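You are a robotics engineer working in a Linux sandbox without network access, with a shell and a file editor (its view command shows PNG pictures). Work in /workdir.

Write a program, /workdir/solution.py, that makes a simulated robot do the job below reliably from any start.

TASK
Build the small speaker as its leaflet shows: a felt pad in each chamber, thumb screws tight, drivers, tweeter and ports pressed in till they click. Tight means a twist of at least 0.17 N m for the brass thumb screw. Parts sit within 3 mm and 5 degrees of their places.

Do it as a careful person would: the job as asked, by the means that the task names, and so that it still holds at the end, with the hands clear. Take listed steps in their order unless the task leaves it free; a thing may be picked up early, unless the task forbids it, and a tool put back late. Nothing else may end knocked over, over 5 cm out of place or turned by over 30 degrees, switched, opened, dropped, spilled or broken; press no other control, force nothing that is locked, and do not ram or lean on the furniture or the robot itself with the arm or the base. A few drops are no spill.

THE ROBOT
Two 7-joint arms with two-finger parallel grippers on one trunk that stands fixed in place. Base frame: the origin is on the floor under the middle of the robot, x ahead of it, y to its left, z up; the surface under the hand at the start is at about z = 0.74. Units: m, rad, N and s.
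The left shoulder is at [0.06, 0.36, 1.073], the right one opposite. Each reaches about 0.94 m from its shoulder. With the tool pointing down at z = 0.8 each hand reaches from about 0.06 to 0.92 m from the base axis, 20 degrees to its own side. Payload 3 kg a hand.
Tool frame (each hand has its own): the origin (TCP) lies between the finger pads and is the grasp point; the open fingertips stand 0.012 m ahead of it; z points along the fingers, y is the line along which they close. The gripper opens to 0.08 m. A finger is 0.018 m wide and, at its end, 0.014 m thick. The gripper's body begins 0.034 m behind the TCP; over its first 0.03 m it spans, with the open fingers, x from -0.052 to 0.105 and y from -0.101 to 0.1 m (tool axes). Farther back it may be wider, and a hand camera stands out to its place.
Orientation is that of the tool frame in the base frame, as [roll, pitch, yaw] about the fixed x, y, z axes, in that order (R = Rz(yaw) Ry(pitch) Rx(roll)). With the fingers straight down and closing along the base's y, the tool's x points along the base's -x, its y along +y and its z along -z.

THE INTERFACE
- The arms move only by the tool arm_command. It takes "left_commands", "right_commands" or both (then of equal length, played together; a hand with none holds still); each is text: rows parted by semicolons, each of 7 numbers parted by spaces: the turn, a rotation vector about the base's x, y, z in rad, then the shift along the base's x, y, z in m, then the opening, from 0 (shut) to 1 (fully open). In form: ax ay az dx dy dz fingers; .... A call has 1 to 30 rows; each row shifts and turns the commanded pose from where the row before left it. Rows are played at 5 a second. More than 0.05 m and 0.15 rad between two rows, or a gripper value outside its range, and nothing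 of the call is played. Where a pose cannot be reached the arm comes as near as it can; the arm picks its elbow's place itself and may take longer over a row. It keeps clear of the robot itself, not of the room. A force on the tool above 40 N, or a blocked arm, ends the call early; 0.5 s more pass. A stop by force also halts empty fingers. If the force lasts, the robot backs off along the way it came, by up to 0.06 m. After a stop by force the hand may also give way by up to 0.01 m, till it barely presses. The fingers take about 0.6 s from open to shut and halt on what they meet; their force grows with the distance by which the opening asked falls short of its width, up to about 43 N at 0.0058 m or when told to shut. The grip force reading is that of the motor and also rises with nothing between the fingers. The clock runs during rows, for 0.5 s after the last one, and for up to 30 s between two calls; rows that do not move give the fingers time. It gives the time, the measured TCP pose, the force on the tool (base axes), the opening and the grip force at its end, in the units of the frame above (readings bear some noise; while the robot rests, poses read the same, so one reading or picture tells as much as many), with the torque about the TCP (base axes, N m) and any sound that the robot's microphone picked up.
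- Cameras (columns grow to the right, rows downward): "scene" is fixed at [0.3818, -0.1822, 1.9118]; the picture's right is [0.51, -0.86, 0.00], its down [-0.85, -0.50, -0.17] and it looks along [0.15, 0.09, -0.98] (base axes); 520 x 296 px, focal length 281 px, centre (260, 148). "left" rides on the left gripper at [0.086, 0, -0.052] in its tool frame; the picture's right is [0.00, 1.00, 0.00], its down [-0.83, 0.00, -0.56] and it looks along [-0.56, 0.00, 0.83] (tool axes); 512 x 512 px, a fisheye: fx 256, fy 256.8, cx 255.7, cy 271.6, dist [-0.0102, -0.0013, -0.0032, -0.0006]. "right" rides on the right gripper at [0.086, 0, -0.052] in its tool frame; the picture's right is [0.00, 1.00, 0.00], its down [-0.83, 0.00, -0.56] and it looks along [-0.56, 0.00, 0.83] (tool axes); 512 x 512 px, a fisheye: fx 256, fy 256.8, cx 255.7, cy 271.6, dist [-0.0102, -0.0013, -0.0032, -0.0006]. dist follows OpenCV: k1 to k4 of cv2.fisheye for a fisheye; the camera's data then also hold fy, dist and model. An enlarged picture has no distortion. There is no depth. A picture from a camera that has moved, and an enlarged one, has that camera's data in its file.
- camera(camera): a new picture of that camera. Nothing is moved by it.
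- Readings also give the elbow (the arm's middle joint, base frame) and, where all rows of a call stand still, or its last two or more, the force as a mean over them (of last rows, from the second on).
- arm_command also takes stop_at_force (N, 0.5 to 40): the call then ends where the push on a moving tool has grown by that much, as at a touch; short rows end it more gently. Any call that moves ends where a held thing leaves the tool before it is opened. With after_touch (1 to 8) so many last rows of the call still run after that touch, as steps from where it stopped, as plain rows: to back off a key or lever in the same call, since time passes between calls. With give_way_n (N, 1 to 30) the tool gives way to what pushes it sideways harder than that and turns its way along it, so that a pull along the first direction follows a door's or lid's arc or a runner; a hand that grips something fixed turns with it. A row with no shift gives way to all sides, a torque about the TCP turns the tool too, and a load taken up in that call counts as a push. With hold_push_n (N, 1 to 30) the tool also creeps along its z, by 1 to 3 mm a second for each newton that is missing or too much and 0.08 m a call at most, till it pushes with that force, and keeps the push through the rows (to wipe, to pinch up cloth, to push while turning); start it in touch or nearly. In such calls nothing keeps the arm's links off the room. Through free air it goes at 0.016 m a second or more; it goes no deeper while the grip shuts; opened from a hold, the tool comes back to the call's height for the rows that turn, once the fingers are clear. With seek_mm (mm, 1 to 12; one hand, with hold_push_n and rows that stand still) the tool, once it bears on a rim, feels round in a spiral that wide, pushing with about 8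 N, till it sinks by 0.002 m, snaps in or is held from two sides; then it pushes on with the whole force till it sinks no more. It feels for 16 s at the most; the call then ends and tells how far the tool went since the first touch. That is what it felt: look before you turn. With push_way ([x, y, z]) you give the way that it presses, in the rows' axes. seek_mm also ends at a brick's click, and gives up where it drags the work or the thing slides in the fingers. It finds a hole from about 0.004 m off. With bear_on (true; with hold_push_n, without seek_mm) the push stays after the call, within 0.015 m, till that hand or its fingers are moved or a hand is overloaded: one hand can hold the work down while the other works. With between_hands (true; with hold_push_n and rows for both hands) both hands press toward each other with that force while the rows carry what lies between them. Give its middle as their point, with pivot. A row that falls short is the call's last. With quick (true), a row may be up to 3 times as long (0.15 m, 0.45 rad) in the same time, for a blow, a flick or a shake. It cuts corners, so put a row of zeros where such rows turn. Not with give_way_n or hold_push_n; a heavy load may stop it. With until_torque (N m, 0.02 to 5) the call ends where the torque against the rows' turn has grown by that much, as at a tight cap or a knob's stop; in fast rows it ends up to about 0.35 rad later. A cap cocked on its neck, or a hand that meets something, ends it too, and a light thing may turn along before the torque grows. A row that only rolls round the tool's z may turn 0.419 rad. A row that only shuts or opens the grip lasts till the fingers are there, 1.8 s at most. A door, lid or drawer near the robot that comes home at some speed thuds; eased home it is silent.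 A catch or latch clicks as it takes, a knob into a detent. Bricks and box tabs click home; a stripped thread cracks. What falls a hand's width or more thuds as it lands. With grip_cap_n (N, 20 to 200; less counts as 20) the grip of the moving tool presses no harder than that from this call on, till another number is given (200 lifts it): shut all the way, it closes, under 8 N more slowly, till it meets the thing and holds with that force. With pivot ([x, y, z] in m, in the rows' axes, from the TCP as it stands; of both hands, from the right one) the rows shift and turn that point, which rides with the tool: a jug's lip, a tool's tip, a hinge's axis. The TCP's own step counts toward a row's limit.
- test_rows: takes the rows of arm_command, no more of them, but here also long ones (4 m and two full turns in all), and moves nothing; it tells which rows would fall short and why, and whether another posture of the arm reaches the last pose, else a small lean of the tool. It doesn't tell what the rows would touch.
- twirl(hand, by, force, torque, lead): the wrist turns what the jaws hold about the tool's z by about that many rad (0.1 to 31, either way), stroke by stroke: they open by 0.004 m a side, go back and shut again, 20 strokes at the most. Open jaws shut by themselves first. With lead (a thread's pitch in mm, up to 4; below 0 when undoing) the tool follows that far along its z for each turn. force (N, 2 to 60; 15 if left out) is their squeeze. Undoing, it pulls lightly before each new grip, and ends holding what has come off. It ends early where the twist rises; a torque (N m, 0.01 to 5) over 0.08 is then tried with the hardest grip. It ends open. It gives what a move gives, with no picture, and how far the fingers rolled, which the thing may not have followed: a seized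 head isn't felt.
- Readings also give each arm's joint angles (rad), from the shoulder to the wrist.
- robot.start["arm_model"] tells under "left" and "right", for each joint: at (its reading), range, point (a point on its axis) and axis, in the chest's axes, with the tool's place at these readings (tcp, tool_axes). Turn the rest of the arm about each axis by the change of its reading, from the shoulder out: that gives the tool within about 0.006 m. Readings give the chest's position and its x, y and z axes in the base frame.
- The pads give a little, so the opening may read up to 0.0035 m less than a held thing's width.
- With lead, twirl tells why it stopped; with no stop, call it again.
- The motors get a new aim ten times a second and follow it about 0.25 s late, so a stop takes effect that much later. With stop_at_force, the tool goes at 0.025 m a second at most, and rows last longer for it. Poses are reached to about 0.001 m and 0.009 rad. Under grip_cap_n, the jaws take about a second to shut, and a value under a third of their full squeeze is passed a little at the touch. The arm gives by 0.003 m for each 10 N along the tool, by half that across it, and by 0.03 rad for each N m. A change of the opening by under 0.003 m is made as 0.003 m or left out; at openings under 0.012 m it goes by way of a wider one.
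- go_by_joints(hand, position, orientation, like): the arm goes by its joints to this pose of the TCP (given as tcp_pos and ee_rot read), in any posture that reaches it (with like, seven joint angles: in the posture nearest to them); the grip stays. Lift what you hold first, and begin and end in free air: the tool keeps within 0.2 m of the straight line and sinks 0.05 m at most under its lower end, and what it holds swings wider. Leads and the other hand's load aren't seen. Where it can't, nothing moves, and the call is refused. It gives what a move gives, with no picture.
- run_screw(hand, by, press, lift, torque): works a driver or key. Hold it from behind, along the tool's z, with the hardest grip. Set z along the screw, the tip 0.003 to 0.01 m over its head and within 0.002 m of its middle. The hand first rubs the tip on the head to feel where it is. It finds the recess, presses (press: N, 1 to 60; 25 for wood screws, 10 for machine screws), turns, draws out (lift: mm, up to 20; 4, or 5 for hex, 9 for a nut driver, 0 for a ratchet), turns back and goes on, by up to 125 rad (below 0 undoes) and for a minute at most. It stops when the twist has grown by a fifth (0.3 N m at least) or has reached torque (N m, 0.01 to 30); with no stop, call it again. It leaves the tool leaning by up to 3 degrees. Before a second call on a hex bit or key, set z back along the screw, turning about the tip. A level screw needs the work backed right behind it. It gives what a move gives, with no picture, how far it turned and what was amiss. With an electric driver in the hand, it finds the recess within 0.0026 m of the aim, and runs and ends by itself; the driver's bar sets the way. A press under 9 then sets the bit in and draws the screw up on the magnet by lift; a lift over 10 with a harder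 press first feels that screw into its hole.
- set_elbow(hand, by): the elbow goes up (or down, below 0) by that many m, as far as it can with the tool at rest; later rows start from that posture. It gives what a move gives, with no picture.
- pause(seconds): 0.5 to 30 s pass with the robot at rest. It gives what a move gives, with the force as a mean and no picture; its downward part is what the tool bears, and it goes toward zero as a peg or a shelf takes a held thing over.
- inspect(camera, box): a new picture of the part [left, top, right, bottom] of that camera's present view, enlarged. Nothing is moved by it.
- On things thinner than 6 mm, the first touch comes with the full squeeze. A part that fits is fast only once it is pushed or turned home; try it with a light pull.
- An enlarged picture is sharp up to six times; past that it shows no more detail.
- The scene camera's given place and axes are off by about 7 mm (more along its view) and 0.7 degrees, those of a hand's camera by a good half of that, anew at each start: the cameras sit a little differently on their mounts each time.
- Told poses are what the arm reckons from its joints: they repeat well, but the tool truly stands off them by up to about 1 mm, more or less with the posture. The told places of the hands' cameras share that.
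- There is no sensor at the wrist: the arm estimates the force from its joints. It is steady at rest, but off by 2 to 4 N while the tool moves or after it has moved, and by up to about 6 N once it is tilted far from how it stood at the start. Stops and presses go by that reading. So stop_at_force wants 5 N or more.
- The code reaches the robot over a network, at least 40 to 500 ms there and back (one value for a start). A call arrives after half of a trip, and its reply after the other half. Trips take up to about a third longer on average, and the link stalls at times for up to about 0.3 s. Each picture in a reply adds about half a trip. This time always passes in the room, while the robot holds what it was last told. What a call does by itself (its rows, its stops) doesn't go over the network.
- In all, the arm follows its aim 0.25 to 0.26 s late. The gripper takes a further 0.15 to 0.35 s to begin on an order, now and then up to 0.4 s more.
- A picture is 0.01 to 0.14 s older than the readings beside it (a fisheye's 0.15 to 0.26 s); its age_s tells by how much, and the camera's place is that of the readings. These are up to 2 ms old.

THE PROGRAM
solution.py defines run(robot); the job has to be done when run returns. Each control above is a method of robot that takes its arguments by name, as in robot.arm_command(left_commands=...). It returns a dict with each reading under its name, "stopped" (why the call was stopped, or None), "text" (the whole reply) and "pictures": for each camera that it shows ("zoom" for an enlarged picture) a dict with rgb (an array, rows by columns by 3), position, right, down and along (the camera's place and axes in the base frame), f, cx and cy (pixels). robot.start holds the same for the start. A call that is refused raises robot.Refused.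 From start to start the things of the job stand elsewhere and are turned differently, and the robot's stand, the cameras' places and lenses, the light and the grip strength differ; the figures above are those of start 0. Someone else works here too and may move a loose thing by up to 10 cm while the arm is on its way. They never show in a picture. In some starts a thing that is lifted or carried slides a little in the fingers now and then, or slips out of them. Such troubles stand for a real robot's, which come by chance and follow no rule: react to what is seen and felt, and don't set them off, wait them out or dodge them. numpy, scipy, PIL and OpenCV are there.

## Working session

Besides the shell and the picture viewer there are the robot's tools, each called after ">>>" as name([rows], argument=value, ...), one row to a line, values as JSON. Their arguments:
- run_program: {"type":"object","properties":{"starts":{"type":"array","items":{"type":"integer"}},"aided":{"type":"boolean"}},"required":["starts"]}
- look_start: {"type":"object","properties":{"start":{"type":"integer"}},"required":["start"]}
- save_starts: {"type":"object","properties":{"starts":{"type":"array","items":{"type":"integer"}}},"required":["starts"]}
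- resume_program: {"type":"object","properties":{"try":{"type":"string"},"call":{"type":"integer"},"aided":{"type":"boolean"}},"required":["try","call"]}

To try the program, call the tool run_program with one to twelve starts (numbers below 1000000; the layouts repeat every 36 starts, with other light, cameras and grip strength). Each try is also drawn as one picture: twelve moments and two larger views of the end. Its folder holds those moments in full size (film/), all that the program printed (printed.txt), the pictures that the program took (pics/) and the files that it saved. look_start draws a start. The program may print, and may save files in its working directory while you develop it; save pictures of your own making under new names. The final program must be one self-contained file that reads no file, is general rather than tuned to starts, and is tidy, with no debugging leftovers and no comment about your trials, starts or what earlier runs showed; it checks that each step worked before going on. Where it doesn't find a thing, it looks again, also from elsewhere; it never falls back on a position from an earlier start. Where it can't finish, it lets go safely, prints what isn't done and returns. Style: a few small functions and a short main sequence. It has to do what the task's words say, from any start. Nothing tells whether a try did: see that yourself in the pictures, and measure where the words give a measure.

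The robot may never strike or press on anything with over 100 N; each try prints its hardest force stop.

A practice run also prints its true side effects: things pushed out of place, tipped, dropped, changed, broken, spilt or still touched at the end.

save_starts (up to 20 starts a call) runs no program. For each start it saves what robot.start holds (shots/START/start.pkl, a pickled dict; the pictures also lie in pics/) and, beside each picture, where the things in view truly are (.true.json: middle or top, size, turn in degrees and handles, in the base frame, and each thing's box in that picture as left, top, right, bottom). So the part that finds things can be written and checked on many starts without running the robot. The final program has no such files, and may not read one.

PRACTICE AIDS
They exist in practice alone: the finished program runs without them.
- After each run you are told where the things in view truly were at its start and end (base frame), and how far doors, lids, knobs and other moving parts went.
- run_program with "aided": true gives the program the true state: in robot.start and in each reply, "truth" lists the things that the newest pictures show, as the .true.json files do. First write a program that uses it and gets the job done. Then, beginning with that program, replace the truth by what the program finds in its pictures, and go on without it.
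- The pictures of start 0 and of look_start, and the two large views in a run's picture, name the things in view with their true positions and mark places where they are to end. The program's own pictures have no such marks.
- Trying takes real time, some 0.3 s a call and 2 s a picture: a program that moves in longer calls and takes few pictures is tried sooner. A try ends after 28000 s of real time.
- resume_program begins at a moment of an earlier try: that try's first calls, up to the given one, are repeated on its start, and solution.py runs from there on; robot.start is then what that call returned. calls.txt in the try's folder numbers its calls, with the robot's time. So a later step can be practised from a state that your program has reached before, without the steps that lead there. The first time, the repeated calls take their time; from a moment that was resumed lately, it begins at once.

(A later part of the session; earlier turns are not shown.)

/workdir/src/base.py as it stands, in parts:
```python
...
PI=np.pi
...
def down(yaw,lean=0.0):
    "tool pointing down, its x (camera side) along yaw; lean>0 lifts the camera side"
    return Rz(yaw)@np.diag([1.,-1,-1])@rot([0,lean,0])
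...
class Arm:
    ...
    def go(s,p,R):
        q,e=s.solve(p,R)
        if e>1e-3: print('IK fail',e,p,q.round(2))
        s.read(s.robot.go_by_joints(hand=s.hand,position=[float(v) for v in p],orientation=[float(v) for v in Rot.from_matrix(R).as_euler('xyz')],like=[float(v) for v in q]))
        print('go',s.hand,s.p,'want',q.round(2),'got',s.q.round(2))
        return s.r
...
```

View /workdir/m.png

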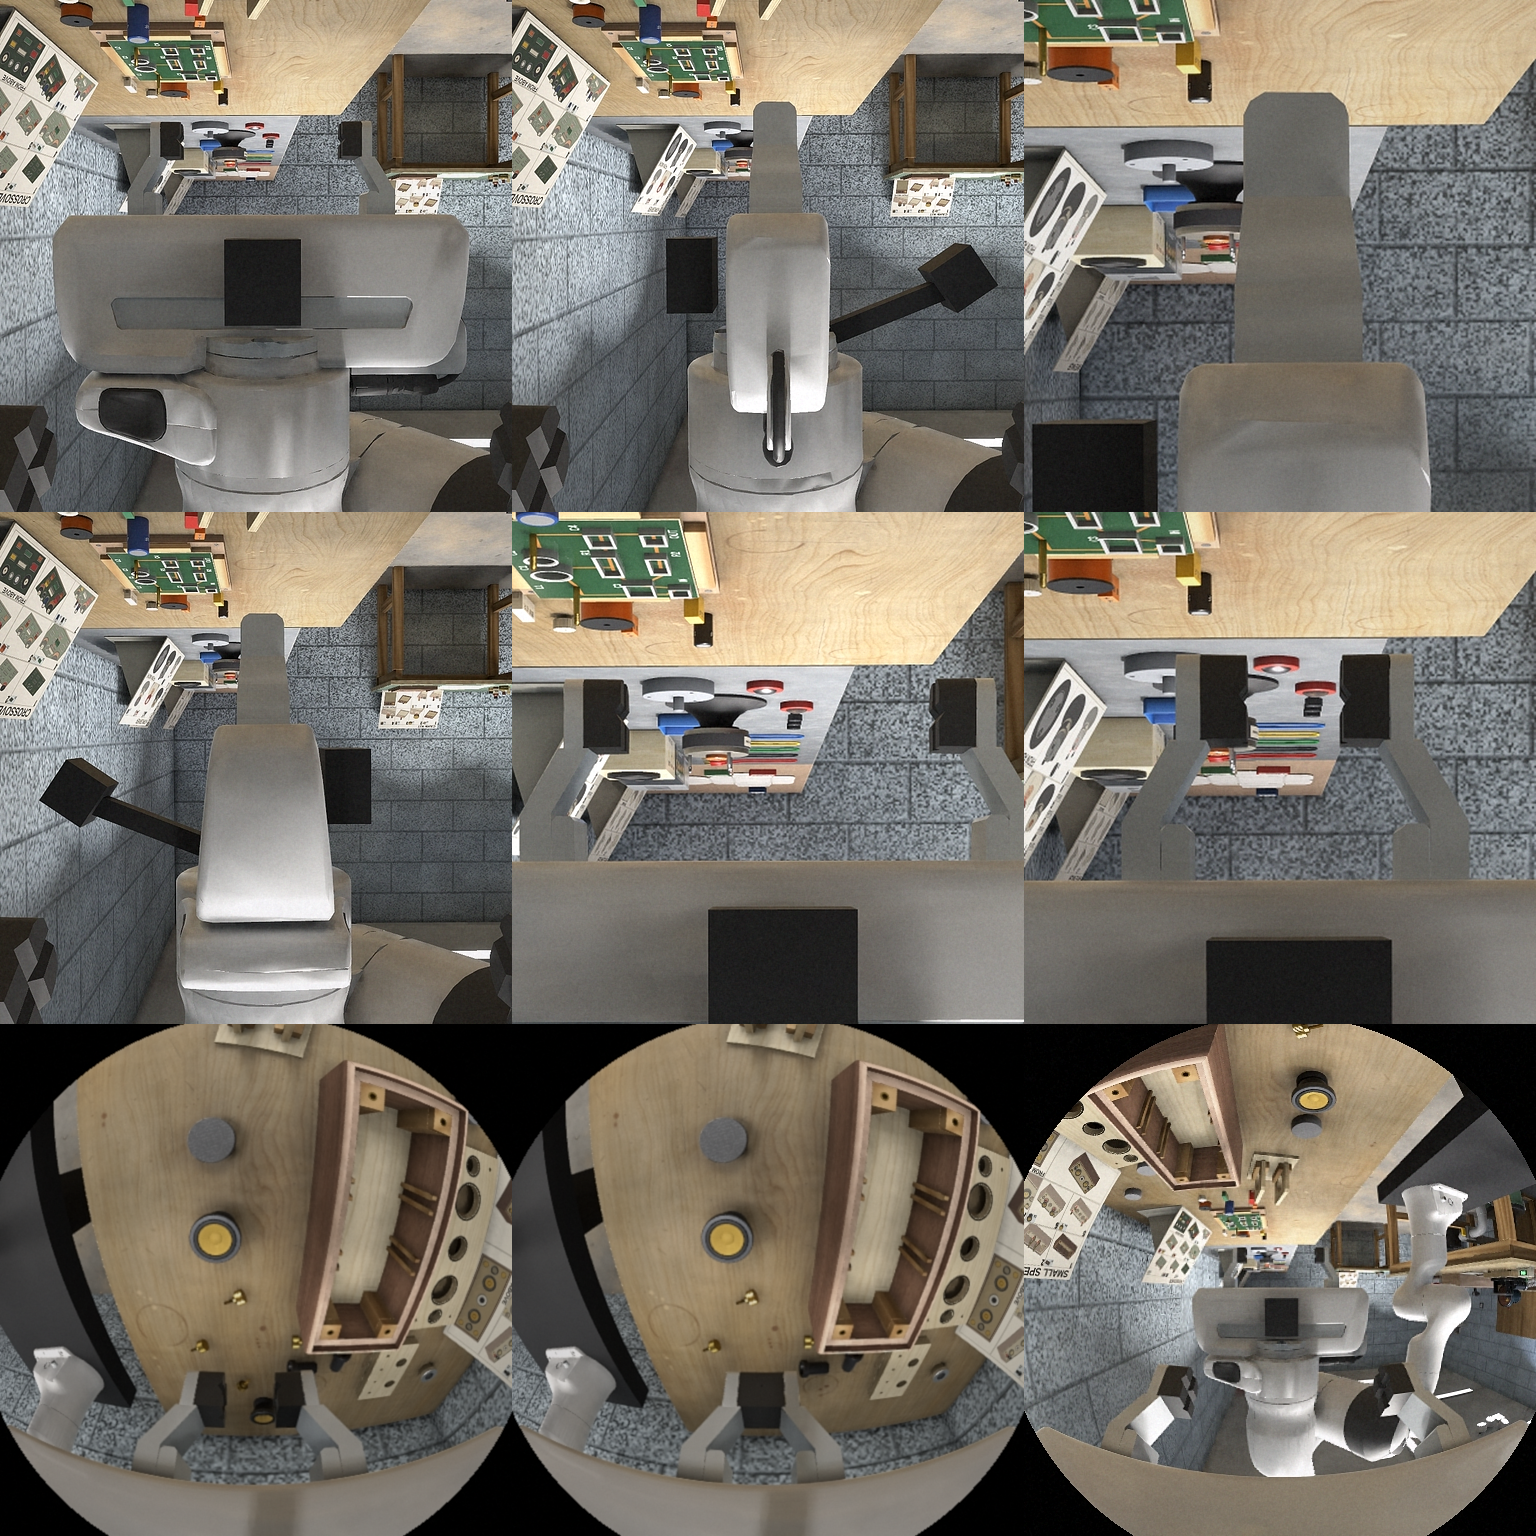

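```bash
cd /workdir; python3 -c "
import pickle,numpy as np
np.set_printoptions(precision=3,suppress=True,linewidth=200)
for s in range(18):
    d=pickle.load(open(f'shots/{s}/start.pkl','rb'))
    p=d['pictures']
    print(s,p['scene']['position'],p['scene']['f'],'L',p['left']['f'],p['left']['cx'],p['left']['cy'],p['left']['dist'],'R',p['right']['f'],d['left_tcp_pos'],d['right_tcp_pos'],d['chest position'],d['arm_model']['left']['point'][0])
"
cat > src/e2.py <<'E'
import time
def run(robot):
    L,R=Arm(robot,'left'),Arm(robot,'right')
    data=[]; truth={}
    def snap(A,tag):
        time.sleep(0.3)
        r=robot.camera(camera=A.hand); data.append((tag,A.hand,r['pictures'][A.hand],A.p.copy(),A.R.copy()))
        for t in r['truth']: truth[(t['name'],tuple(t['centre']))]=t
    L.go([0.45,0.33,1.05],down(PI)); snap(L,'survey')
    R.go([0.45,-0.35,1.05],down(PI)); snap(R,'survey')
    R.go([0.75,-0.35,1.05],down(PI)); snap(R,'survey')
    R.go([0.72,-0.05,1.05],down(PI)); snap(R,'survey')
    R.go([0.45,-0.05,1.05],down(PI)); snap(R,'survey')
    cab=[t for t in truth.values() if 'cabinet' in t['name']][0]; c=np.array(cab['centre'])
    for A,sg in ((R,-1),(L,1)):
        for k,(yaw,d) in enumerate(((PI,[0,0]),(PI/2,[0,0.05]),(0,[0,0]),(-PI/2,[0,-0.05]))):
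            A.go([c[0]+d[0],c[1]+d[1],0.97],down(yaw)); snap(A,'cal')
        if A is R: R.go([0.42,-0.42,1.08],down(PI))
    L.go([0.72,0.1,1.05],down(PI)); snap(L,'survey')
    L.go([0.75,0.33,1.05],down(PI)); snap(L,'survey')
    br=np.mean([t['centre'] for t in truth.values() if t['name']=='window brace'],0); by=np.radians([t['yaw'] for t in truth.values() if t['name']=='window brace'][0])
    L.go([br[0],br[1],0.92],down(by+PI)); snap(L,'brace')
    L.go([br[0],br[1],0.92],down(by)); snap(L,'brace')
    b=[t for t in truth.values() if t['name']=='small baffle'][0]['centre']
    L.go([min(b[0],0.78),b[1]+0.04,0.9],down(PI)); snap(L,'baffle')
    pickle.dump((data,list(truth.values())),open('data.pkl','wb'))
E
cat src/base.py src/e2.py > solution.py
```

```text
0 [ 0.382 -0.182  1.912] 281.1 L 256.0 255.7 271.6 [-0.01  -0.001 -0.003 -0.001] R 256.0 [0.6491, 0.1577, 1.1071] [0.5383, -0.4306, 1.0586] [-0.0, -0.0, 1.0731] [0.06, 0.36, 0.0]
1 [0.269 0.587 1.606] 406.6 L 256.0 255.7 271.6 [-0.01  -0.001 -0.003 -0.001] R 256.0 [0.5351, 0.1671, 1.1194] [0.5402, -0.1871, 1.074] [-0.0, -0.0002, 1.073] [0.06, 0.36, 0.0]
2 [0.159 0.345 2.119] 406.6 L 256.0 255.7 271.6 [-0.01  -0.001 -0.003 -0.001] R 256.0 [0.6026, 0.2089, 1.0147] [0.4236, -0.2956, 1.0987] [0.0, 0.0001, 1.0731] [0.06, 0.36, 0.0]
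3 [ 0.352 -0.2    1.867] 287.0 L 256.0 255.7 271.6 [-0.01  -0.001 -0.003 -0.001] R 256.0 [0.5532, 0.2654, 1.0437] [0.5288, -0.2357, 1.0572] [-0.0, 0.0001, 1.0728] [0.06, 0.36, 0.0]
4 [0.307 0.28  1.881] 290.4 L 256.0 255.7 271.6 [-0.01  -0.001 -0.003 -0.001] R 256.0 [0.5152, 0.1161, 1.0682] [0.5171, -0.3081, 1.1105] [0.0001, -0.0, 1.073] [0.06, 0.36, 0.0]
5 [0.056 0.804 1.232] 406.6 L 256.0 255.7 271.6 [-0.01  -0.001 -0.003 -0.001] R 256.0 [0.5512, 0.1937, 1.0195] [0.6322, -0.2599, 1.1021] [0.0, 0.0001, 1.073] [0.06, 0.36, 0.0]
6 [0.212 0.756 1.462] 395.0 L 256.0 255.7 271.6 [-0.01  -0.001 -0.003 -0.001] R 256.0 [0.5104, 0.1603, 1.1169] [0.5179, -0.2119, 1.0507] [0.0001, 0.0001, 1.0728] [0.06, 0.36, 0.0]
7 [0.232 0.025 1.846] 329.2 L 256.0 255.7 271.6 [-0.01  -0.001 -0.003 -0.001] R 256.0 [0.6429, 0.2629, 1.1084] [0.4955, -0.2336, 1.0365] [0.0001, 0.0, 1.0731] [0.06, 0.36, 0.0]
8 [0.328 0.888 1.118] 377.4 L 256.0 255.7 271.6 [-0.01  -0.001 -0.003 -0.001] R 256.0 [0.6267, 0.2492, 1.0704] [0.4871, -0.2169, 1.1094] [-0.0001, 0.0, 1.0729] [0.06, 0.36, 0.0]
9 [0.143 0.16  2.147] 406.6 L 256.0 255.7 271.6 [-0.01  -0.001 -0.003 -0.001] R 256.0 [0.5668, 0.1808, 1.1002] [0.5817, -0.2749, 1.1088] [-0.0, 0.0002, 1.073] [0.06, 0.36, 0.0]
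10 [0.068 0.878 2.248] 406.6 L 256.0 255.7 271.6 [-0.01  -0.001 -0.003 -0.001] R 256.0 [0.4081, 0.0424, 1.0476] [0.459, -0.2905, 1.0644] [0.0002, -0.0, 1.0731] [0.06, 0.36, 0.0]
11 [0.342 0.137 1.875] 354.1 L 256.0 255.7 271.6 [-0.01  -0.001 -0.003 -0.001] R 256.0 [0.5778, 0.1435, 1.0283] [0.5543, -0.3009, 1.0691] [0.0, -0.0, 1.0732] [0.06, 0.36, 0.0]
12 [0.137 0.3   2.165] 379.7 L 256.0 255.7 271.6 [-0.01  -0.001 -0.003 -0.001] R 256.0 [0.6717, 0.163, 1.0115] [0.5629, -0.3221, 1.075] [-0.0001, -0.0001, 1.073] [0.06, 0.36, 0.0]
13 [0.355 0.178 1.899] 318.6 L 256.0 255.7 271.6 [-0.01  -0.001 -0.003 -0.001] R 256.0 [0.4953, 0.1926, 1.0249] [0.487, -0.275, 1.1181] [0.0002, 0.0001, 1.0731] [0.06, 0.36, 0.0]
14 [0.381 0.21  1.877] 321.7 L 256.0 255.7 271.6 [-0.01  -0.001 -0.003 -0.001] R 256.0 [0.5737, 0.1321, 1.0715] [0.487, -0.2531, 1.0686] [-0.0, -0.0002, 1.0729] [0.06, 0.36, 0.0]
15 [0.168 0.306 2.148] 406.6 L 256.0 255.7 271.6 [-0.01  -0.001 -0.003 -0.001] R 256.0 [0.511, 0.2218, 1.0908] [0.5612, -0.3226, 1.0597] [0.0001, -0.0002, 1.073] [0.06, 0.36, 0.0]
16 [ 0.152 -0.373  2.18 ] 406.6 L 256.0 255.7 271.6 [-0.01  -0.001 -0.003 -0.001] R 256.0 [0.5268, 0.1939, 1.1004] [0.5942, -0.2908, 1.0547] [0.0, -0.0, 1.073] [0.06, 0.36, 0.0]
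17 [ 0.341 -0.078  1.838] 372.6 L 256.0 255.7 271.6 [-0.01  -0.001 -0.003 -0.001] R 256.0 [0.588, 0.2486, 1.1139] [0.5665, -0.3467, 1.0487] [0.0, -0.0, 1.073] [0.06, 0.36, 0.0]
```

>>> run_program(starts=[0,1,2,3,7,9], aided=true)

```text
start 0: the program ran to its end; ended at 68 s after 37 calls; force stops 0; side effects: none; picture: runs/005_start0/film.png
truly, at the start (base frame, m): small speaker cabinet middle [0.639, 0.006, 0.79], turned -92.0 degrees; window brace middle [0.495, 0.275, 0.787], turned -103.0 degrees; window brace middle [0.546, 0.263, 0.787], turned -103.0 degrees; felt pad middle [0.454, 0.089, 0.75], turned -33.0 degrees; felt pad middle [0.805, 0.197, 0.75], turned -65.0 degrees; felt pad middle [0.931, 0.337, 0.75], turned 17.0 degrees; small baffle middle [0.801, -0.023, 0.768], turned -87.0 degrees; brass thumb screw middle [0.47, -0.128, 0.751], turned -155.0 degrees; brass thumb screw middle [0.577, -0.214, 0.751], turned 0.0 degrees; brass thumb screw middle [0.402, -0.229, 0.751], turned -150.0 degrees; brass thumb screw middle [0.48, -0.33, 0.751], turned 53.0 degrees; cone driver middle [0.456, -0.022, 0.762], turned 108.0 degrees; cone driver middle [0.517, -0.417, 0.762], turned 178.0 degrees; dome tweeter middle [0.899, -0.336, 0.753], turned 17.0 degrees; port tube middle [0.586, -0.28, 0.755], turned -9.0 degrees; port tube middle [0.652, -0.261, 0.755], turned -165.0 degrees
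truly, at the end (base frame, m): small speaker cabinet middle [0.639, 0.006, 0.79], turned -92.0 degrees; window brace middle [0.495, 0.275, 0.787], turned -103.0 degrees; window brace middle [0.546, 0.263, 0.787], turned -103.0 degrees; felt pad middle [0.454, 0.089, 0.75], turned -33.0 degrees; felt pad middle [0.805, 0.197, 0.75], turned -65.0 degrees; felt pad middle [0.931, 0.337, 0.75], turned 17.0 degrees; small baffle middle [0.801, -0.023, 0.768], turned -87.0 degrees; brass thumb screw middle [0.47, -0.128, 0.751], turned -155.0 degrees; brass thumb screw middle [0.577, -0.214, 0.751], turned 0.0 degrees; brass thumb screw middle [0.402, -0.229, 0.751], turned -150.0 degrees; brass thumb screw middle [0.48, -0.33, 0.751], turned 53.0 degrees; cone driver middle [0.456, -0.022, 0.762], turned 108.0 degrees; cone driver middle [0.517, -0.417, 0.762], turned 178.0 degrees; dome tweeter middle [0.899, -0.336, 0.753], turned 17.0 degrees; port tube middle [0.586, -0.28, 0.755], turned -9.0 degrees; port tube middle [0.652, -0.261, 0.755], turned -165.0 degrees
0.02] got [ 0.01 -0.46  0.01  2.6   0.    1.    0.02]
go right [ 0.7504 -0.35    1.0501] want [ 0.02  0.46 -0.    1.48  0.    1.2   0.01] got [ 0.01  0.46  0.01  1.48 -0.    1.2   0.02]
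go right [ 0.7209 -0.051   1.0501] want [ 0.43  0.61  0.02  1.24 -0.01  1.29  0.44] got [ 0.42  0.61  0.02  1.24 -0.02  1.29  0.44]
go right [ 0.45   -0.0502  1.05  ] want [ 0.61 -0.12  0.06  2.27  0.01  1.    0.66] got [ 0.54 -0.12  0.13  2.27  0.02  1.    0.66]
go right [0.6389 0.0059 0.9702] want [ 0.54  0.51  0.03  1.61 -0.02  1.02  0.57] got [ 0.54  0.52  0.03  1.61 -0.02  1.03  0.57]
IK fail 0.017745141967638985 [np.float64(0.639), np.float64(0.056), 0.97] [ 0.97  0.65 -0.45  1.45  0.3   1.11  1.98]
go right [0.6389 0.0559 0.97  ] want [ 0.97  0.65 -0.45  1.45  0.3   1.11  1.98] got [ 1.02  0.67 -0.52  1.45  0.35  1.11  2.01]
go right [0.6394 0.0062 0.9695] want [ 0.52  0.51  0.05  1.61 -0.03  1.02 -2.56] got [ 0.48  0.52  0.1   1.61 -0.06  1.02 -2.55]
go right [ 0.6389 -0.044   0.9698] want [ 0.47  0.43  0.04  1.74 -0.02  0.97 -1.06] got [ 0.48  0.43  0.02  1.74 -0.01  0.97 -1.06]
go right [ 0.42   -0.4205  1.0802] want [-0.16 -0.58 -0.01  2.61 -0.01  1.11 -0.16] got [-0.15 -0.58 -0.02  2.61 -0.01  1.11 -0.16]
go left [0.6391 0.0057 0.9701] want [ 0.52  0.49  0.03  1.64 -0.02  1.01  0.56] got [ 0.5   0.49  0.06  1.64 -0.04  1.01  0.57]
go left [0.6392 0.0559 0.9696] want [ 0.45  0.42  0.04  1.76 -0.02  0.96 -1.08] got [ 0.45  0.42  0.03  1.76 -0.02  0.96 -1.08]
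go left [0.6392 0.0059 0.9703] want [ 0.51  0.49  0.05  1.64 -0.03  1.01 -2.58] got [ 0.52  0.49  0.04  1.64 -0.02  1.01 -2.58]
IK fail 0.01683920807212845 [np.float64(0.639), np.float64(-0.044000000000000004), 0.97] [ 0.94  0.62 -0.42  1.49  0.27  1.09  1.98]
go left [ 0.6397 -0.0441  0.9704] want [ 0.94  0.62 -0.42  1.49  0.27  1.09  1.98] got [ 0.99  0.64 -0.49  1.48  0.32  1.1   2.  ]
go left [0.7202 0.1002 1.0501] want [ 0.36  0.53  0.02  1.37 -0.01  1.24  0.38] got [ 0.36  0.53  0.01  1.36 -0.01  1.25  0.38]
go left [0.7498 0.3309 1.0501] want [ 0.04  0.46 -0.    1.48  0.    1.2   0.04] got [0.04 0.46 0.   1.48 0.   1.2  0.04]
go left [0.52   0.2693 0.9202] want [ 0.18  0.02  0.02  2.49 -0.    0.63 -1.6 ] got [ 0.09  0.01  0.11  2.5  -0.    0.63 -1.6 ]
go left [0.5208 0.2697 0.9203] want [ 0.18  0.02  0.02  2.49 -0.    0.63  1.54] got [ 0.12  0.02  0.08  2.49 -0.    0.64  1.54]
go left [0.7802 0.0167 0.9   ] want [ 0.44  1.1   0.01  0.78 -0.01  1.26  0.45] got [ 0.44  1.1   0.02  0.77 -0.02  1.28  0.45]

start 1: the program ran to its end; ended at 65 s after 37 calls; force stops 0; side effects: none; picture: runs/005_start1/film.png
truly, at the start (base frame, m): small speaker cabinet middle [0.553, 0.112, 0.79], turned -162.0 degrees; window brace middle [0.606, 0.349, 0.787], turned -97.0 degrees; window brace middle [0.657, 0.343, 0.787], turned -97.0 degrees; felt pad middle [0.759, 0.305, 0.75], turned -159.0 degrees; felt pad middle [0.853, 0.384, 0.75], turned -62.0 degrees; felt pad middle [0.866, 0.266, 0.75], turned -42.0 degrees; small baffle middle [0.848, 0.047, 0.768], turned -88.0 degrees; brass thumb screw middle [0.748, -0.105, 0.751], turned 123.0 degrees; brass thumb screw middle [0.439, -0.343, 0.751], turned -126.0 degrees; brass thumb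 screw middle [0.658, -0.139, 0.751], turned -169.0 degrees; brass thumb screw middle [0.657, -0.051, 0.751], turned -39.0 degrees; cone driver middle [0.468, -0.085, 0.762], turned 80.0 degrees; cone driver middle [0.578, -0.165, 0.762], turned -33.0 degrees; dome tweeter middle [0.776, -0.441, 0.753], turned -174.0 degrees; port tube middle [0.877, -0.416, 0.755], turned -70.0 degrees; port tube middle [0.544, -0.303, 0.755], turned 97.0 degrees
truly, at the end (base frame, m): small speaker cabinet middle [0.553, 0.112, 0.79], turned -162.0 degrees; window brace middle [0.606, 0.349, 0.787], turned -97.0 degrees; window brace middle [0.657, 0.343, 0.787], turned -97.0 degrees; felt pad middle [0.759, 0.305, 0.75], turned -159.0 degrees; felt pad middle [0.853, 0.384, 0.75], turned -62.0 degrees; felt pad middle [0.866, 0.266, 0.75], turned -42.0 degrees; small baffle middle [0.848, 0.047, 0.768], turned -88.0 degrees; brass thumb screw middle [0.748, -0.105, 0.751], turned 123.0 degrees; brass thumb screw middle [0.439, -0.343, 0.751], turned -126.0 degrees; brass thumb screw middle [0.658, -0.139, 0.751], turned -169.0 degrees; brass thumb screw middle [0.657, -0.051, 0.751], turned -39.0 degrees; cone driver middle [0.468, -0.085, 0.762], turned 80.0 degrees; cone driver middle [0.578, -0.165, 0.762], turned -33.0 degrees; dome tweeter middle [0.776, -0.441, 0.753], turned -174.0 degrees; port tube middle [0.877, -0.416, 0.755], turned -70.0 degrees; port tube middle [0.544, -0.303, 0.755], turned 97.0 degrees
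01  2.6   0.    1.01  0.02] got [ 0.02 -0.46  0.    2.6   0.01  1.    0.02]
go right [ 0.7502 -0.3504  1.0499] want [ 0.02  0.46 -0.    1.48  0.    1.2   0.01] got [0.01 0.46 0.   1.48 0.   1.2  0.01]
go right [ 0.7199 -0.0491  1.0493] want [ 0.43  0.61  0.02  1.24 -0.01  1.29  0.44] got [ 0.4   0.62  0.06  1.24 -0.04  1.29  0.46]
go right [ 0.4498 -0.05    1.0505] want [ 0.61 -0.12  0.06  2.27  0.01  1.    0.66] got [ 0.51 -0.13  0.16  2.27  0.02  1.    0.65]
go right [0.5529 0.1122 0.9696] want [ 0.73  0.5   0.04  1.62 -0.02  1.01  0.78] got [ 0.71  0.51  0.06  1.62 -0.04  1.02  0.78]
IK fail 0.025098545057391737 [np.float64(0.553), np.float64(0.162), 0.97] [ 0.28  0.76  0.74  1.41 -0.53  1.18 -3.55]
go right [0.5533 0.162  0.9696] want [ 0.28  0.76  0.74  1.41 -0.53  1.18 -3.55] got [ 0.26  0.78  0.78  1.4  -0.56  1.19 -3.62]
go right [0.5526 0.1121 0.9696] want [ 0.71  0.51  0.06  1.62 -0.03  1.01 -2.36] got [ 0.7   0.51  0.08  1.62 -0.05  1.02 -2.35]
go right [0.5532 0.0617 0.9705] want [ 0.66  0.4   0.05  1.78 -0.03  0.96 -0.85] got [ 0.68  0.4   0.03  1.78 -0.02  0.95 -0.85]
go right [ 0.4202 -0.4203  1.0804] want [-0.16 -0.58 -0.01  2.61 -0.01  1.11 -0.16] got [-0.15 -0.58 -0.01  2.61 -0.01  1.11 -0.16]
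go left [0.5529 0.112  0.9698] want [ 0.43  0.14  0.04  2.17 -0.01  0.83  0.47] got [ 0.34  0.14  0.13  2.17 -0.02  0.83  0.48]
go left [0.5528 0.1618 0.9706] want [ 0.35  0.08  0.03  2.25 -0.    0.81 -1.19] got [ 0.2   0.08  0.18  2.25 -0.02  0.81 -1.18]
go left [0.5528 0.1117 0.9704] want [ 0.42  0.14  0.05  2.17 -0.01  0.83 -2.67] got [ 0.41  0.13  0.06  2.17 -0.    0.83 -2.67]
IK fail 0.02955597743848454 [np.float64(0.553), np.float64(0.062), 0.97] [ 0.75  0.21 -0.22  2.08  0.06  0.86  1.98]
go left [0.5528 0.0621 0.9701] want [ 0.75  0.21 -0.22  2.08  0.06  0.86  1.98] got [ 0.83  0.21 -0.3   2.09  0.08  0.86  2.06]
go left [0.7201 0.1    1.0501] want [ 0.36  0.53  0.02  1.37 -0.01  1.24  0.38] got [ 0.36  0.53  0.02  1.37 -0.01  1.24  0.38]
go left [0.7498 0.3313 1.0504] want [ 0.04  0.46 -0.    1.48  0.    1.2   0.04] got [ 0.05  0.46 -0.01  1.48  0.    1.2   0.04]
go left [0.6316 0.3459 0.9199] want [ 0.02  0.27  0.01  2.13 -0.    0.74 -1.67] got [ 0.    0.27  0.02  2.13 -0.    0.74 -1.67]
go left [0.6316 0.3464 0.9204] want [ 0.03  0.27 -0.01  2.13  0.    0.74  1.47] got [ 0.04  0.27 -0.02  2.13  0.01  0.74  1.47]
go left [0.7803 0.0872 0.9005] want [ 0.36  0.91  0.01  1.11 -0.01  1.12  0.37] got [ 0.35  0.92  0.02  1.1  -0.02  1.12  0.37]

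start 2: the program ran to its end; ended at 66 s after 37 calls; force stops 0; side effects: none; picture: runs/005_start2/film.png
truly, at the start (base frame, m): small speaker cabinet middle [0.439, 0.057, 0.79], turned 161.0 degrees; window brace middle [0.511, 0.323, 0.787], turned -80.0 degrees; window brace middle [0.563, 0.332, 0.787], turned -80.0 degrees; felt pad middle [0.655, 0.337, 0.75], turned -59.0 degrees; felt pad middle [0.748, 0.347, 0.75], turned -146.0 degrees; felt pad middle [0.767, 0.251, 0.75], turned -90.0 degrees; small baffle middle [0.705, 0.047, 0.768], turned -85.0 degrees; brass thumb screw middle [0.54, -0.135, 0.751], turned 96.0 degrees; brass thumb screw middle [0.543, -0.303, 0.751], turned -6.0 degrees; brass thumb screw middle [0.732, -0.402, 0.751], turned 70.0 degrees; brass thumb screw middle [0.601, -0.402, 0.751], turned 133.0 degrees; cone driver middle [0.416, -0.174, 0.762], turned -165.0 degrees; cone driver middle [0.45, -0.326, 0.762], turned -110.0 degrees; dome tweeter middle [0.608, -0.253, 0.753], turned 39.0 degrees; port tube middle [0.831, -0.243, 0.755], turned 4.0 degrees; port tube middle [0.506, -0.248, 0.755], turned -167.0 degrees
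truly, at the end (base frame, m): small speaker cabinet middle [0.439, 0.057, 0.79], turned 161.0 degrees; window brace middle [0.511, 0.323, 0.787], turned -80.0 degrees; window brace middle [0.563, 0.332, 0.787], turned -80.0 degrees; felt pad middle [0.655, 0.337, 0.75], turned -59.0 degrees; felt pad middle [0.748, 0.347, 0.75], turned -146.0 degrees; felt pad middle [0.767, 0.251, 0.75], turned -90.0 degrees; small baffle middle [0.705, 0.047, 0.768], turned -85.0 degrees; brass thumb screw middle [0.54, -0.135, 0.751], turned 96.0 degrees; brass thumb screw middle [0.543, -0.303, 0.751], turned -6.0 degrees; brass thumb screw middle [0.732, -0.402, 0.751], turned 70.0 degrees; brass thumb screw middle [0.601, -0.402, 0.751], turned 133.0 degrees; cone driver middle [0.416, -0.174, 0.762], turned -165.0 degrees; cone driver middle [0.45, -0.326, 0.762], turned -110.0 degrees; dome tweeter middle [0.608, -0.253, 0.753], turned 39.0 degrees; port tube middle [0.831, -0.243, 0.755], turned 4.0 degrees; port tube middle [0.506, -0.248, 0.755], turned -167.0 degrees
.03 -0.46 -0.    2.6   0.    1.01  0.02]
go right [ 0.7502 -0.3502  1.0504] want [ 0.02  0.46 -0.    1.48  0.    1.2   0.01] got [ 0.02  0.46 -0.    1.48  0.    1.2   0.01]
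go right [ 0.7198 -0.0486  1.0499] want [ 0.43  0.61  0.02  1.24 -0.01  1.29  0.44] got [ 0.42  0.61  0.03  1.24 -0.02  1.29  0.45]
go right [ 0.4495 -0.05    1.0505] want [ 0.61 -0.12  0.06  2.27  0.01  1.    0.66] got [ 0.54 -0.13  0.13  2.27  0.02  1.    0.66]
go right [0.4387 0.057  0.9697] want [ 0.77  0.17  0.07  2.13 -0.02  0.84  0.84] got [ 0.75  0.17  0.09  2.13 -0.02  0.84  0.85]
IK fail 0.03632778073408184 [np.float64(0.439), np.float64(0.10700000000000001), 0.97] [ 0.31  0.33  0.62  1.98 -0.24  0.91 -3.55]
go right [0.4387 0.1067 0.9699] want [ 0.31  0.33  0.62  1.98 -0.24  0.91 -3.55] got [ 0.23  0.34  0.7   1.98 -0.28  0.91 -3.63]
go right [0.4393 0.0568 0.9701] want [ 0.76  0.17  0.08  2.13 -0.02  0.84 -2.3 ] got [ 0.69  0.17  0.14  2.13 -0.03  0.84 -2.28]
go right [0.4385 0.0072 0.9703] want [ 0.7   0.07  0.07  2.26 -0.01  0.81 -0.8 ] got [ 0.71  0.07  0.06  2.26  0.    0.8  -0.8 ]
go right [ 0.4199 -0.4205  1.0797] want [-0.16 -0.58 -0.01  2.61 -0.01  1.11 -0.16] got [-0.15 -0.58 -0.02  2.61 -0.01  1.12 -0.16]
go left [0.4392 0.0565 0.9698] want [ 0.61 -0.04  0.06  2.41  0.    0.78  0.67] got [ 0.57 -0.04  0.11  2.41  0.    0.78  0.68]
go left [0.4393 0.1073 0.9702] want [ 0.54 -0.12  0.05  2.5   0.01  0.76 -0.99] got [ 0.58 -0.13  0.01  2.5   0.    0.77 -0.98]
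go left [0.4388 0.0566 0.9703] want [ 0.61 -0.04  0.06  2.41  0.    0.78 -2.47] got [ 0.67 -0.04  0.    2.4  -0.    0.78 -2.47]
IK fail 0.10133201355465228 [np.float64(0.439), np.float64(0.006999999999999999), 0.97] [ 0.87  0.05 -0.12  2.29  0.01  0.8   1.98]
go left [0.4393 0.007  0.9699] want [ 0.87  0.05 -0.12  2.29  0.01  0.8   1.98] got [ 2.18  0.45 -1.48  2.26  0.58  0.93  1.9 ]
go left [0.7204 0.1003 1.0502] want [ 0.36  0.53  0.02  1.37 -0.01  1.24  0.38] got [ 0.36  0.53  0.02  1.37 -0.01  1.24  0.38]
go left [0.7498 0.329  1.0503] want [ 0.04  0.46 -0.    1.48  0.    1.2   0.04] got [ 0.05  0.46 -0.    1.48 -0.    1.2   0.05]
go left [0.5369 0.3271 0.9202] want [ 0.06  0.04  0.01  2.46 -0.    0.64 -1.33] got [-0.    0.04  0.07  2.46 -0.    0.64 -1.32]
go left [0.5369 0.3271 0.92  ] want [ 0.06  0.04  0.    2.46 -0.    0.64  1.81] got [ 0.07  0.04 -0.    2.46  0.    0.64  1.81]
go left [0.7052 0.0867 0.8997] want [ 0.39  0.65  0.02  1.57 -0.01  0.92  0.41] got [ 0.38  0.65  0.03  1.57 -0.02  0.93  0.41]

start 3: the program crashed; ended at 18 s after 13 calls; force stops 0; side effects: none; picture: runs/005_start3/film.png
truly, at the start (base frame, m): small speaker cabinet middle [0.507, 0.142, 0.79], turned 2.0 degrees; window brace middle [0.496, 0.369, 0.787], turned -118.0 degrees; window brace middle [0.542, 0.345, 0.787], turned -118.0 degrees; felt pad middle [0.7, 0.407, 0.75], turned -94.0 degrees; felt pad middle [0.735, 0.249, 0.75], turned 15.0 degrees; felt pad middle [0.802, 0.343, 0.75], turned 17.0 degrees; small baffle middle [0.754, 0.03, 0.768], turned -89.0 degrees; brass thumb screw middle [0.56, -0.052, 0.751], turned 157.0 degrees; brass thumb screw middle [0.407, -0.019, 0.751], turned -68.0 degrees; brass thumb screw middle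 [0.619, -0.094, 0.751], turned 104.0 degrees; brass thumb screw middle [0.795, -0.16, 0.751], turned -167.0 degrees; cone driver middle [0.41, -0.144, 0.762], turned 72.0 degrees; cone driver middle [0.469, -0.401, 0.762], turned -87.0 degrees; dome tweeter middle [0.568, -0.314, 0.753], turned 51.0 degrees; port tube middle [0.642, -0.017, 0.755], turned -22.0 degrees; port tube middle [0.862, -0.214, 0.755], turned 3.0 degrees
truly, at the end (base frame, m): small speaker cabinet middle [0.507, 0.142, 0.79], turned 2.0 degrees; window brace middle [0.496, 0.369, 0.787], turned -118.0 degrees; window brace middle [0.542, 0.345, 0.787], turned -118.0 degrees; felt pad middle [0.7, 0.407, 0.75], turned -94.0 degrees; felt pad middle [0.735, 0.249, 0.75], turned 15.0 degrees; felt pad middle [0.802, 0.343, 0.75], turned 17.0 degrees; small baffle middle [0.754, 0.03, 0.768], turned -89.0 degrees; brass thumb screw middle [0.56, -0.052, 0.751], turned 157.0 degrees; brass thumb screw middle [0.407, -0.019, 0.751], turned -68.0 degrees; brass thumb screw middle [0.619, -0.094, 0.751], turned 104.0 degrees; brass thumb screw middle [0.795, -0.16, 0.751], turned -167.0 degrees; cone driver middle [0.41, -0.144, 0.762], turned 72.0 degrees; cone driver middle [0.469, -0.401, 0.762], turned -87.0 degrees; dome tweeter middle [0.568, -0.314, 0.753], turned 51.0 degrees; port tube middle [0.642, -0.017, 0.755], turned -22.0 degrees; port tube middle [0.862, -0.214, 0.755], turned 3.0 degrees
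go left [0.4509 0.3299 1.0504] want [ 0.06 -0.46  0.01  2.59  0.01  1.01  0.07] got [ 0.05 -0.46  0.02  2.59  0.01  1.    0.07]
go right [ 0.4502 -0.3491  1.0495] want [ 0.02 -0.46  0.01  2.6   0.    1.01  0.02] got [ 0.02 -0.46  0.    2.6   0.    1.    0.03]
go right [ 0.7501 -0.3499  1.0503] want [ 0.02  0.46 -0.    1.48  0.    1.2   0.01] got [ 0.02  0.46 -0.    1.48  0.    1.2   0.01]
go right [ 0.7194 -0.0488  1.0505] want [ 0.43  0.61  0.02  1.24 -0.01  1.29  0.44] got [ 0.43  0.61  0.02  1.24 -0.01  1.29  0.45]
go right [ 0.4498 -0.0493  1.0501] want [ 0.61 -0.12  0.06  2.27  0.01  1.    0.66] got [ 0.55 -0.12  0.12  2.27  0.02  1.    0.65]
go right [0.5073 0.1415 0.9706] want [ 0.8   0.47  0.05  1.67 -0.03  1.    0.86] got [ 0.77  0.48  0.09  1.67 -0.05  1.    0.87]
IK fail 0.01918843679489629 [np.float64(0.507), np.float64(0.192), 0.97] [ 0.44  0.68  0.59  1.46 -0.4   1.12 -3.55]
Traceback (most recent call last):
  File "solution.py", line 94, in run
    A.go([c[0]+d[0],c[1]+d[1],0.97],down(yaw)); snap(A,'cal')
    ~~~~^^^^^^^^^^^^^^^^^^^^^^^^^^^^^^^^^^^^^^
  File "solution.py", line 67, in go
    s.read(s.robot.go_by_joints(hand=s.hand,position=[float(v) for v in p],orientation=[float(v) for v in Rot.from_matrix(R).as_euler('xyz')],like=[float(v) for v in q]))
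           ~~~~~~~~~~~~~~~~~~~~^^^^^^^^^^^^^^^^^^^^^^^^^^^^^^^^^^^^^^^^^^^^^^^^^^^^^^^^^^^^^^^^^^^^^^^^^^^^^^^^^^^^^^^^^^^^^^^^^^^^^^^^^^^^^^^^^^^^^^^^^^^^^^^^^^^^^^^^^^
Refused: it found no way there; nothing moved

start 7: the program ran to its end; ended at 68 s after 37 calls; force stops 0; side effects: none; picture: runs/005_start7/film.png
truly, at the start (base frame, m): small speaker cabinet middle [0.434, 0.112, 0.79], turned -174.0 degrees; window brace middle [0.565, 0.359, 0.787], turned -112.0 degrees; window brace middle [0.613, 0.34, 0.787], turned -112.0 degrees; felt pad middle [0.894, 0.338, 0.75], turned -61.0 degrees; felt pad middle [0.433, 0.402, 0.75], turned 92.0 degrees; felt pad middle [0.739, 0.317, 0.75], turned -11.0 degrees; small baffle middle [0.75, 0.04, 0.768], turned -90.0 degrees; brass thumb screw middle [0.607, -0.33, 0.751], turned -2.0 degrees; brass thumb screw middle [0.739, -0.225, 0.764], turned -1.0 degrees; brass thumb screw middle [0.635, -0.209, 0.751], turned -111.0 degrees; brass thumb screw middle [0.789, -0.389, 0.751], turned -56.0 degrees; cone driver middle [0.441, -0.169, 0.762], turned 129.0 degrees; cone driver middle [0.825, -0.3, 0.762], turned -9.0 degrees; dome tweeter middle [0.629, -0.058, 0.753], turned 10.0 degrees; port tube middle [0.455, -0.024, 0.755], turned -174.0 degrees; port tube middle [0.539, -0.271, 0.755], turned 86.0 degrees
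truly, at the end (base frame, m): small speaker cabinet middle [0.434, 0.112, 0.79], turned -174.0 degrees; window brace middle [0.565, 0.359, 0.787], turned -112.0 degrees; window brace middle [0.613, 0.34, 0.787], turned -112.0 degrees; felt pad middle [0.894, 0.338, 0.75], turned -61.0 degrees; felt pad middle [0.433, 0.402, 0.75], turned 92.0 degrees; felt pad middle [0.739, 0.317, 0.75], turned -11.0 degrees; small baffle middle [0.75, 0.04, 0.768], turned -90.0 degrees; brass thumb screw middle [0.607, -0.33, 0.751], turned -2.0 degrees; brass thumb screw middle [0.739, -0.225, 0.764], turned -1.0 degrees; brass thumb screw middle [0.635, -0.209, 0.751], turned -111.0 degrees; brass thumb screw middle [0.789, -0.389, 0.751], turned -56.0 degrees; cone driver middle [0.441, -0.169, 0.762], turned 129.0 degrees; cone driver middle [0.825, -0.3, 0.762], turned -9.0 degrees; dome tweeter middle [0.629, -0.058, 0.753], turned 10.0 degrees; port tube middle [0.455, -0.024, 0.755], turned -174.0 degrees; port tube middle [0.539, -0.271, 0.755], turned 86.0 degrees
   0.    1.01  0.02] got [ 0.02 -0.46  0.    2.6   0.    1.    0.02]
go right [ 0.7504 -0.3499  1.0498] want [ 0.02  0.46 -0.    1.48  0.    1.2   0.01] got [ 0.02  0.46 -0.    1.48  0.    1.2   0.01]
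go right [ 0.7195 -0.0492  1.0503] want [ 0.43  0.61  0.02  1.24 -0.01  1.29  0.44] got [ 0.42  0.61  0.03  1.24 -0.02  1.29  0.45]
go right [ 0.4496 -0.0505  1.0502] want [ 0.61 -0.12  0.06  2.27  0.01  1.    0.66] got [ 0.53 -0.13  0.14  2.27  0.02  0.99  0.66]
go right [0.4338 0.1121 0.9699] want [ 0.84  0.27  0.07  1.98 -0.02  0.89  0.92] got [ 0.82  0.27  0.09  1.98 -0.03  0.89  0.92]
IK fail 0.019878917656540582 [np.float64(0.434), np.float64(0.162), 0.97] [ 0.51  0.43  0.49  1.81 -0.24  0.96 -3.55]
go right [0.4335 0.1619 0.9701] want [ 0.51  0.43  0.49  1.81 -0.24  0.96 -3.55] got [ 0.45  0.44  0.56  1.8  -0.28  0.97 -3.59]
go right [0.4342 0.1121 0.9704] want [ 0.82  0.27  0.08  1.98 -0.03  0.89 -2.22] got [ 0.78  0.27  0.13  1.98 -0.04  0.89 -2.21]
go right [0.4336 0.0623 0.9702] want [ 0.77  0.17  0.07  2.13 -0.02  0.84 -0.71] got [ 0.85  0.17 -0.    2.13  0.    0.84 -0.72]
go right [ 0.4195 -0.42    1.0801] want [-0.16 -0.58 -0.01  2.61 -0.01  1.11 -0.16] got [-0.15 -0.58 -0.01  2.61 -0.01  1.11 -0.16]
go left [0.4343 0.1115 0.9701] want [ 0.53 -0.15  0.06  2.52  0.01  0.76  0.58] got [ 0.52 -0.14  0.06  2.52  0.    0.77  0.58]
go left [0.4336 0.1623 0.97  ] want [ 0.45 -0.22  0.04  2.6   0.01  0.76 -1.09] got [ 0.46 -0.22  0.03  2.61  0.01  0.76 -1.1 ]
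go left [0.4341 0.1116 0.9701] want [ 0.54 -0.15  0.05  2.52  0.01  0.76 -2.56] got [ 0.57 -0.14  0.01  2.52  0.    0.77 -2.56]
IK fail 0.07468933758362498 [np.float64(0.434), np.float64(0.062), 0.97] [ 0.41 -0.06  0.27  2.43  0.02  0.78  1.98]
go left [0.4336 0.0615 0.9703] want [ 0.41 -0.06  0.27  2.43  0.02  0.78  1.98] got [-0.87 -0.82  1.46  2.36  0.93  1.13  1.59]
go left [0.7197 0.1006 1.0494] want [ 0.36  0.53  0.02  1.37 -0.01  1.24  0.38] got [ 0.36  0.53  0.01  1.37 -0.01  1.24  0.38]
go left [0.7502 0.329  1.0501] want [ 0.04  0.46 -0.    1.48  0.    1.2   0.04] got [ 0.05  0.46 -0.    1.48  0.    1.2   0.04]
go left [0.5891 0.3492 0.9195] want [ 0.01  0.17  0.01  2.29 -0.    0.69 -1.93] got [-0.02  0.17  0.04  2.29 -0.01  0.69 -1.92]
go left [0.5891 0.3491 0.92  ] want [ 0.03  0.17 -0.    2.29  0.    0.69  1.21] got [ 0.05  0.17 -0.03  2.29  0.01  0.69  1.2 ]
go left [0.7502 0.0799 0.9003] want [ 0.38  0.8   0.01  1.31 -0.01  1.03  0.39] got [ 0.37  0.8   0.02  1.3  -0.02  1.03  0.39]

start 9: the program ran to its end; ended at 65 s after 37 calls; force stops 0; side effects: none; picture: runs/005_start9/film.png
truly, at the start (base frame, m): small speaker cabinet middle [0.541, 0.081, 0.79], turned -35.0 degrees; window brace middle [0.608, 0.315, 0.787], turned -91.0 degrees; window brace middle [0.66, 0.315, 0.787], turned -91.0 degrees; felt pad middle [0.77, 0.361, 0.75], turned 62.0 degrees; felt pad middle [0.439, 0.337, 0.75], turned 35.0 degrees; felt pad middle [0.913, 0.358, 0.75], turned 45.0 degrees; small baffle middle [0.802, 0.069, 0.768], turned -92.0 degrees; brass thumb screw middle [0.891, -0.369, 0.751], turned -58.0 degrees; brass thumb screw middle [0.83, -0.123, 0.751], turned 77.0 degrees; brass thumb screw middle [0.648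, -0.286, 0.751], turned 75.0 degrees; brass thumb screw middle [0.647, -0.349, 0.751], turned 1.0 degrees; cone driver middle [0.645, -0.13, 0.762], turned -111.0 degrees; cone driver middle [0.887, -0.246, 0.762], turned -21.0 degrees; dome tweeter middle [0.514, -0.4, 0.753], turned 49.0 degrees; port tube middle [0.469, -0.211, 0.755], turned -121.0 degrees; port tube middle [0.57, -0.252, 0.755], turned 35.0 degrees
truly, at the end (base frame, m): small speaker cabinet middle [0.541, 0.081, 0.79], turned -35.0 degrees; window brace middle [0.608, 0.315, 0.787], turned -91.0 degrees; window brace middle [0.66, 0.315, 0.787], turned -91.0 degrees; felt pad middle [0.77, 0.361, 0.75], turned 62.0 degrees; felt pad middle [0.439, 0.337, 0.75], turned 35.0 degrees; felt pad middle [0.913, 0.358, 0.75], turned 45.0 degrees; small baffle middle [0.802, 0.069, 0.768], turned -92.0 degrees; brass thumb screw middle [0.891, -0.369, 0.751], turned -58.0 degrees; brass thumb screw middle [0.83, -0.123, 0.751], turned 77.0 degrees; brass thumb screw middle [0.648, -0.286, 0.751], turned 75.0 degrees; brass thumb screw middle [0.647, -0.349, 0.751], turned 1.0 degrees; cone driver middle [0.645, -0.13, 0.762], turned -111.0 degrees; cone driver middle [0.887, -0.246, 0.762], turned -21.0 degrees; dome tweeter middle [0.514, -0.4, 0.753], turned 49.0 degrees; port tube middle [0.469, -0.211, 0.755], turned -121.0 degrees; port tube middle [0.57, -0.252, 0.755], turned 35.0 degrees
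1  2.6   0.    1.01  0.02] got [ 0.02 -0.46  0.    2.6   0.    1.    0.02]
go right [ 0.7502 -0.3499  1.0499] want [ 0.02  0.46 -0.    1.48  0.    1.2   0.01] got [0.01 0.46 0.   1.48 0.   1.2  0.01]
go right [ 0.7209 -0.0512  1.0501] want [ 0.43  0.61  0.02  1.24 -0.01  1.29  0.44] got [ 0.41  0.61  0.04  1.24 -0.02  1.29  0.45]
go right [ 0.4503 -0.0497  1.0499] want [ 0.61 -0.12  0.06  2.27  0.01  1.    0.66] got [ 0.53 -0.12  0.14  2.27  0.02  1.    0.66]
go right [0.5415 0.0812 0.9699] want [ 0.7   0.41  0.05  1.77 -0.02  0.96  0.76] got [ 0.69  0.42  0.06  1.76 -0.03  0.96  0.76]
IK fail 0.025236294536488214 [np.float64(0.541), np.float64(0.131), 0.97] [ 0.17  0.67  0.79  1.58 -0.52  1.11 -3.55]
go right [0.5409 0.1312 0.9698] want [ 0.17  0.67  0.79  1.58 -0.52  1.11 -3.55] got [ 0.16  0.69  0.81  1.57 -0.54  1.12 -3.61]
go right [0.5409 0.0809 0.9698] want [ 0.69  0.41  0.06  1.77 -0.03  0.96 -2.38] got [ 0.67  0.42  0.08  1.77 -0.04  0.96 -2.37]
go right [0.5414 0.0307 0.9699] want [ 0.63  0.32  0.05  1.91 -0.02  0.91 -0.87] got [ 0.64  0.32  0.05  1.91 -0.02  0.92 -0.87]
go right [ 0.4197 -0.4196  1.0804] want [-0.16 -0.58 -0.01  2.61 -0.01  1.11 -0.16] got [-0.15 -0.58 -0.02  2.61 -0.01  1.12 -0.15]
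go left [0.5412 0.081  0.9698] want [ 0.48  0.15  0.04  2.16 -0.01  0.84  0.53] got [ 0.49  0.15  0.04  2.15 -0.01  0.84  0.53]
go left [0.5408 0.1316 0.9705] want [ 0.4   0.09  0.04  2.24 -0.    0.81 -1.12] got [ 0.34  0.08  0.11  2.25 -0.01  0.81 -1.12]
go left [0.541  0.0807 0.9699] want [ 0.48  0.15  0.05  2.16 -0.01  0.84 -2.61] got [ 0.4   0.15  0.13  2.16 -0.03  0.84 -2.59]
IK fail 0.038597756380691906 [np.float64(0.541), np.float64(0.031), 0.97] [ 0.92  0.23 -0.33  2.06  0.1   0.87  1.98]
go left [0.5409 0.031  0.9697] want [ 0.92  0.23 -0.33  2.06  0.1   0.87  1.98] got [ 1.04  0.24 -0.46  2.06  0.14  0.87  2.07]
go left [0.7201 0.0999 1.0498] want [ 0.36  0.53  0.02  1.37 -0.01  1.24  0.38] got [ 0.36  0.53  0.01  1.37 -0.    1.24  0.38]
go left [0.7495 0.3309 1.0503] want [ 0.04  0.46 -0.    1.48  0.    1.2   0.04] got [ 0.04  0.46 -0.    1.48  0.    1.2   0.04]
go left [0.6336 0.3155 0.9198] want [ 0.07  0.28  0.01  2.12 -0.    0.74 -1.51] got [ 0.02  0.28  0.06  2.12 -0.02  0.74 -1.49]
go left [0.6338 0.315  0.92  ] want [ 0.08  0.28 -0.01  2.12  0.    0.74  1.63] got [ 0.13  0.28 -0.05  2.12  0.03  0.74  1.61]
go left [0.7796 0.1088 0.8996] want [ 0.33  0.88  0.01  1.17 -0.01  1.09  0.34] got [ 0.33  0.88  0.01  1.18 -0.01  1.09  0.34]
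```

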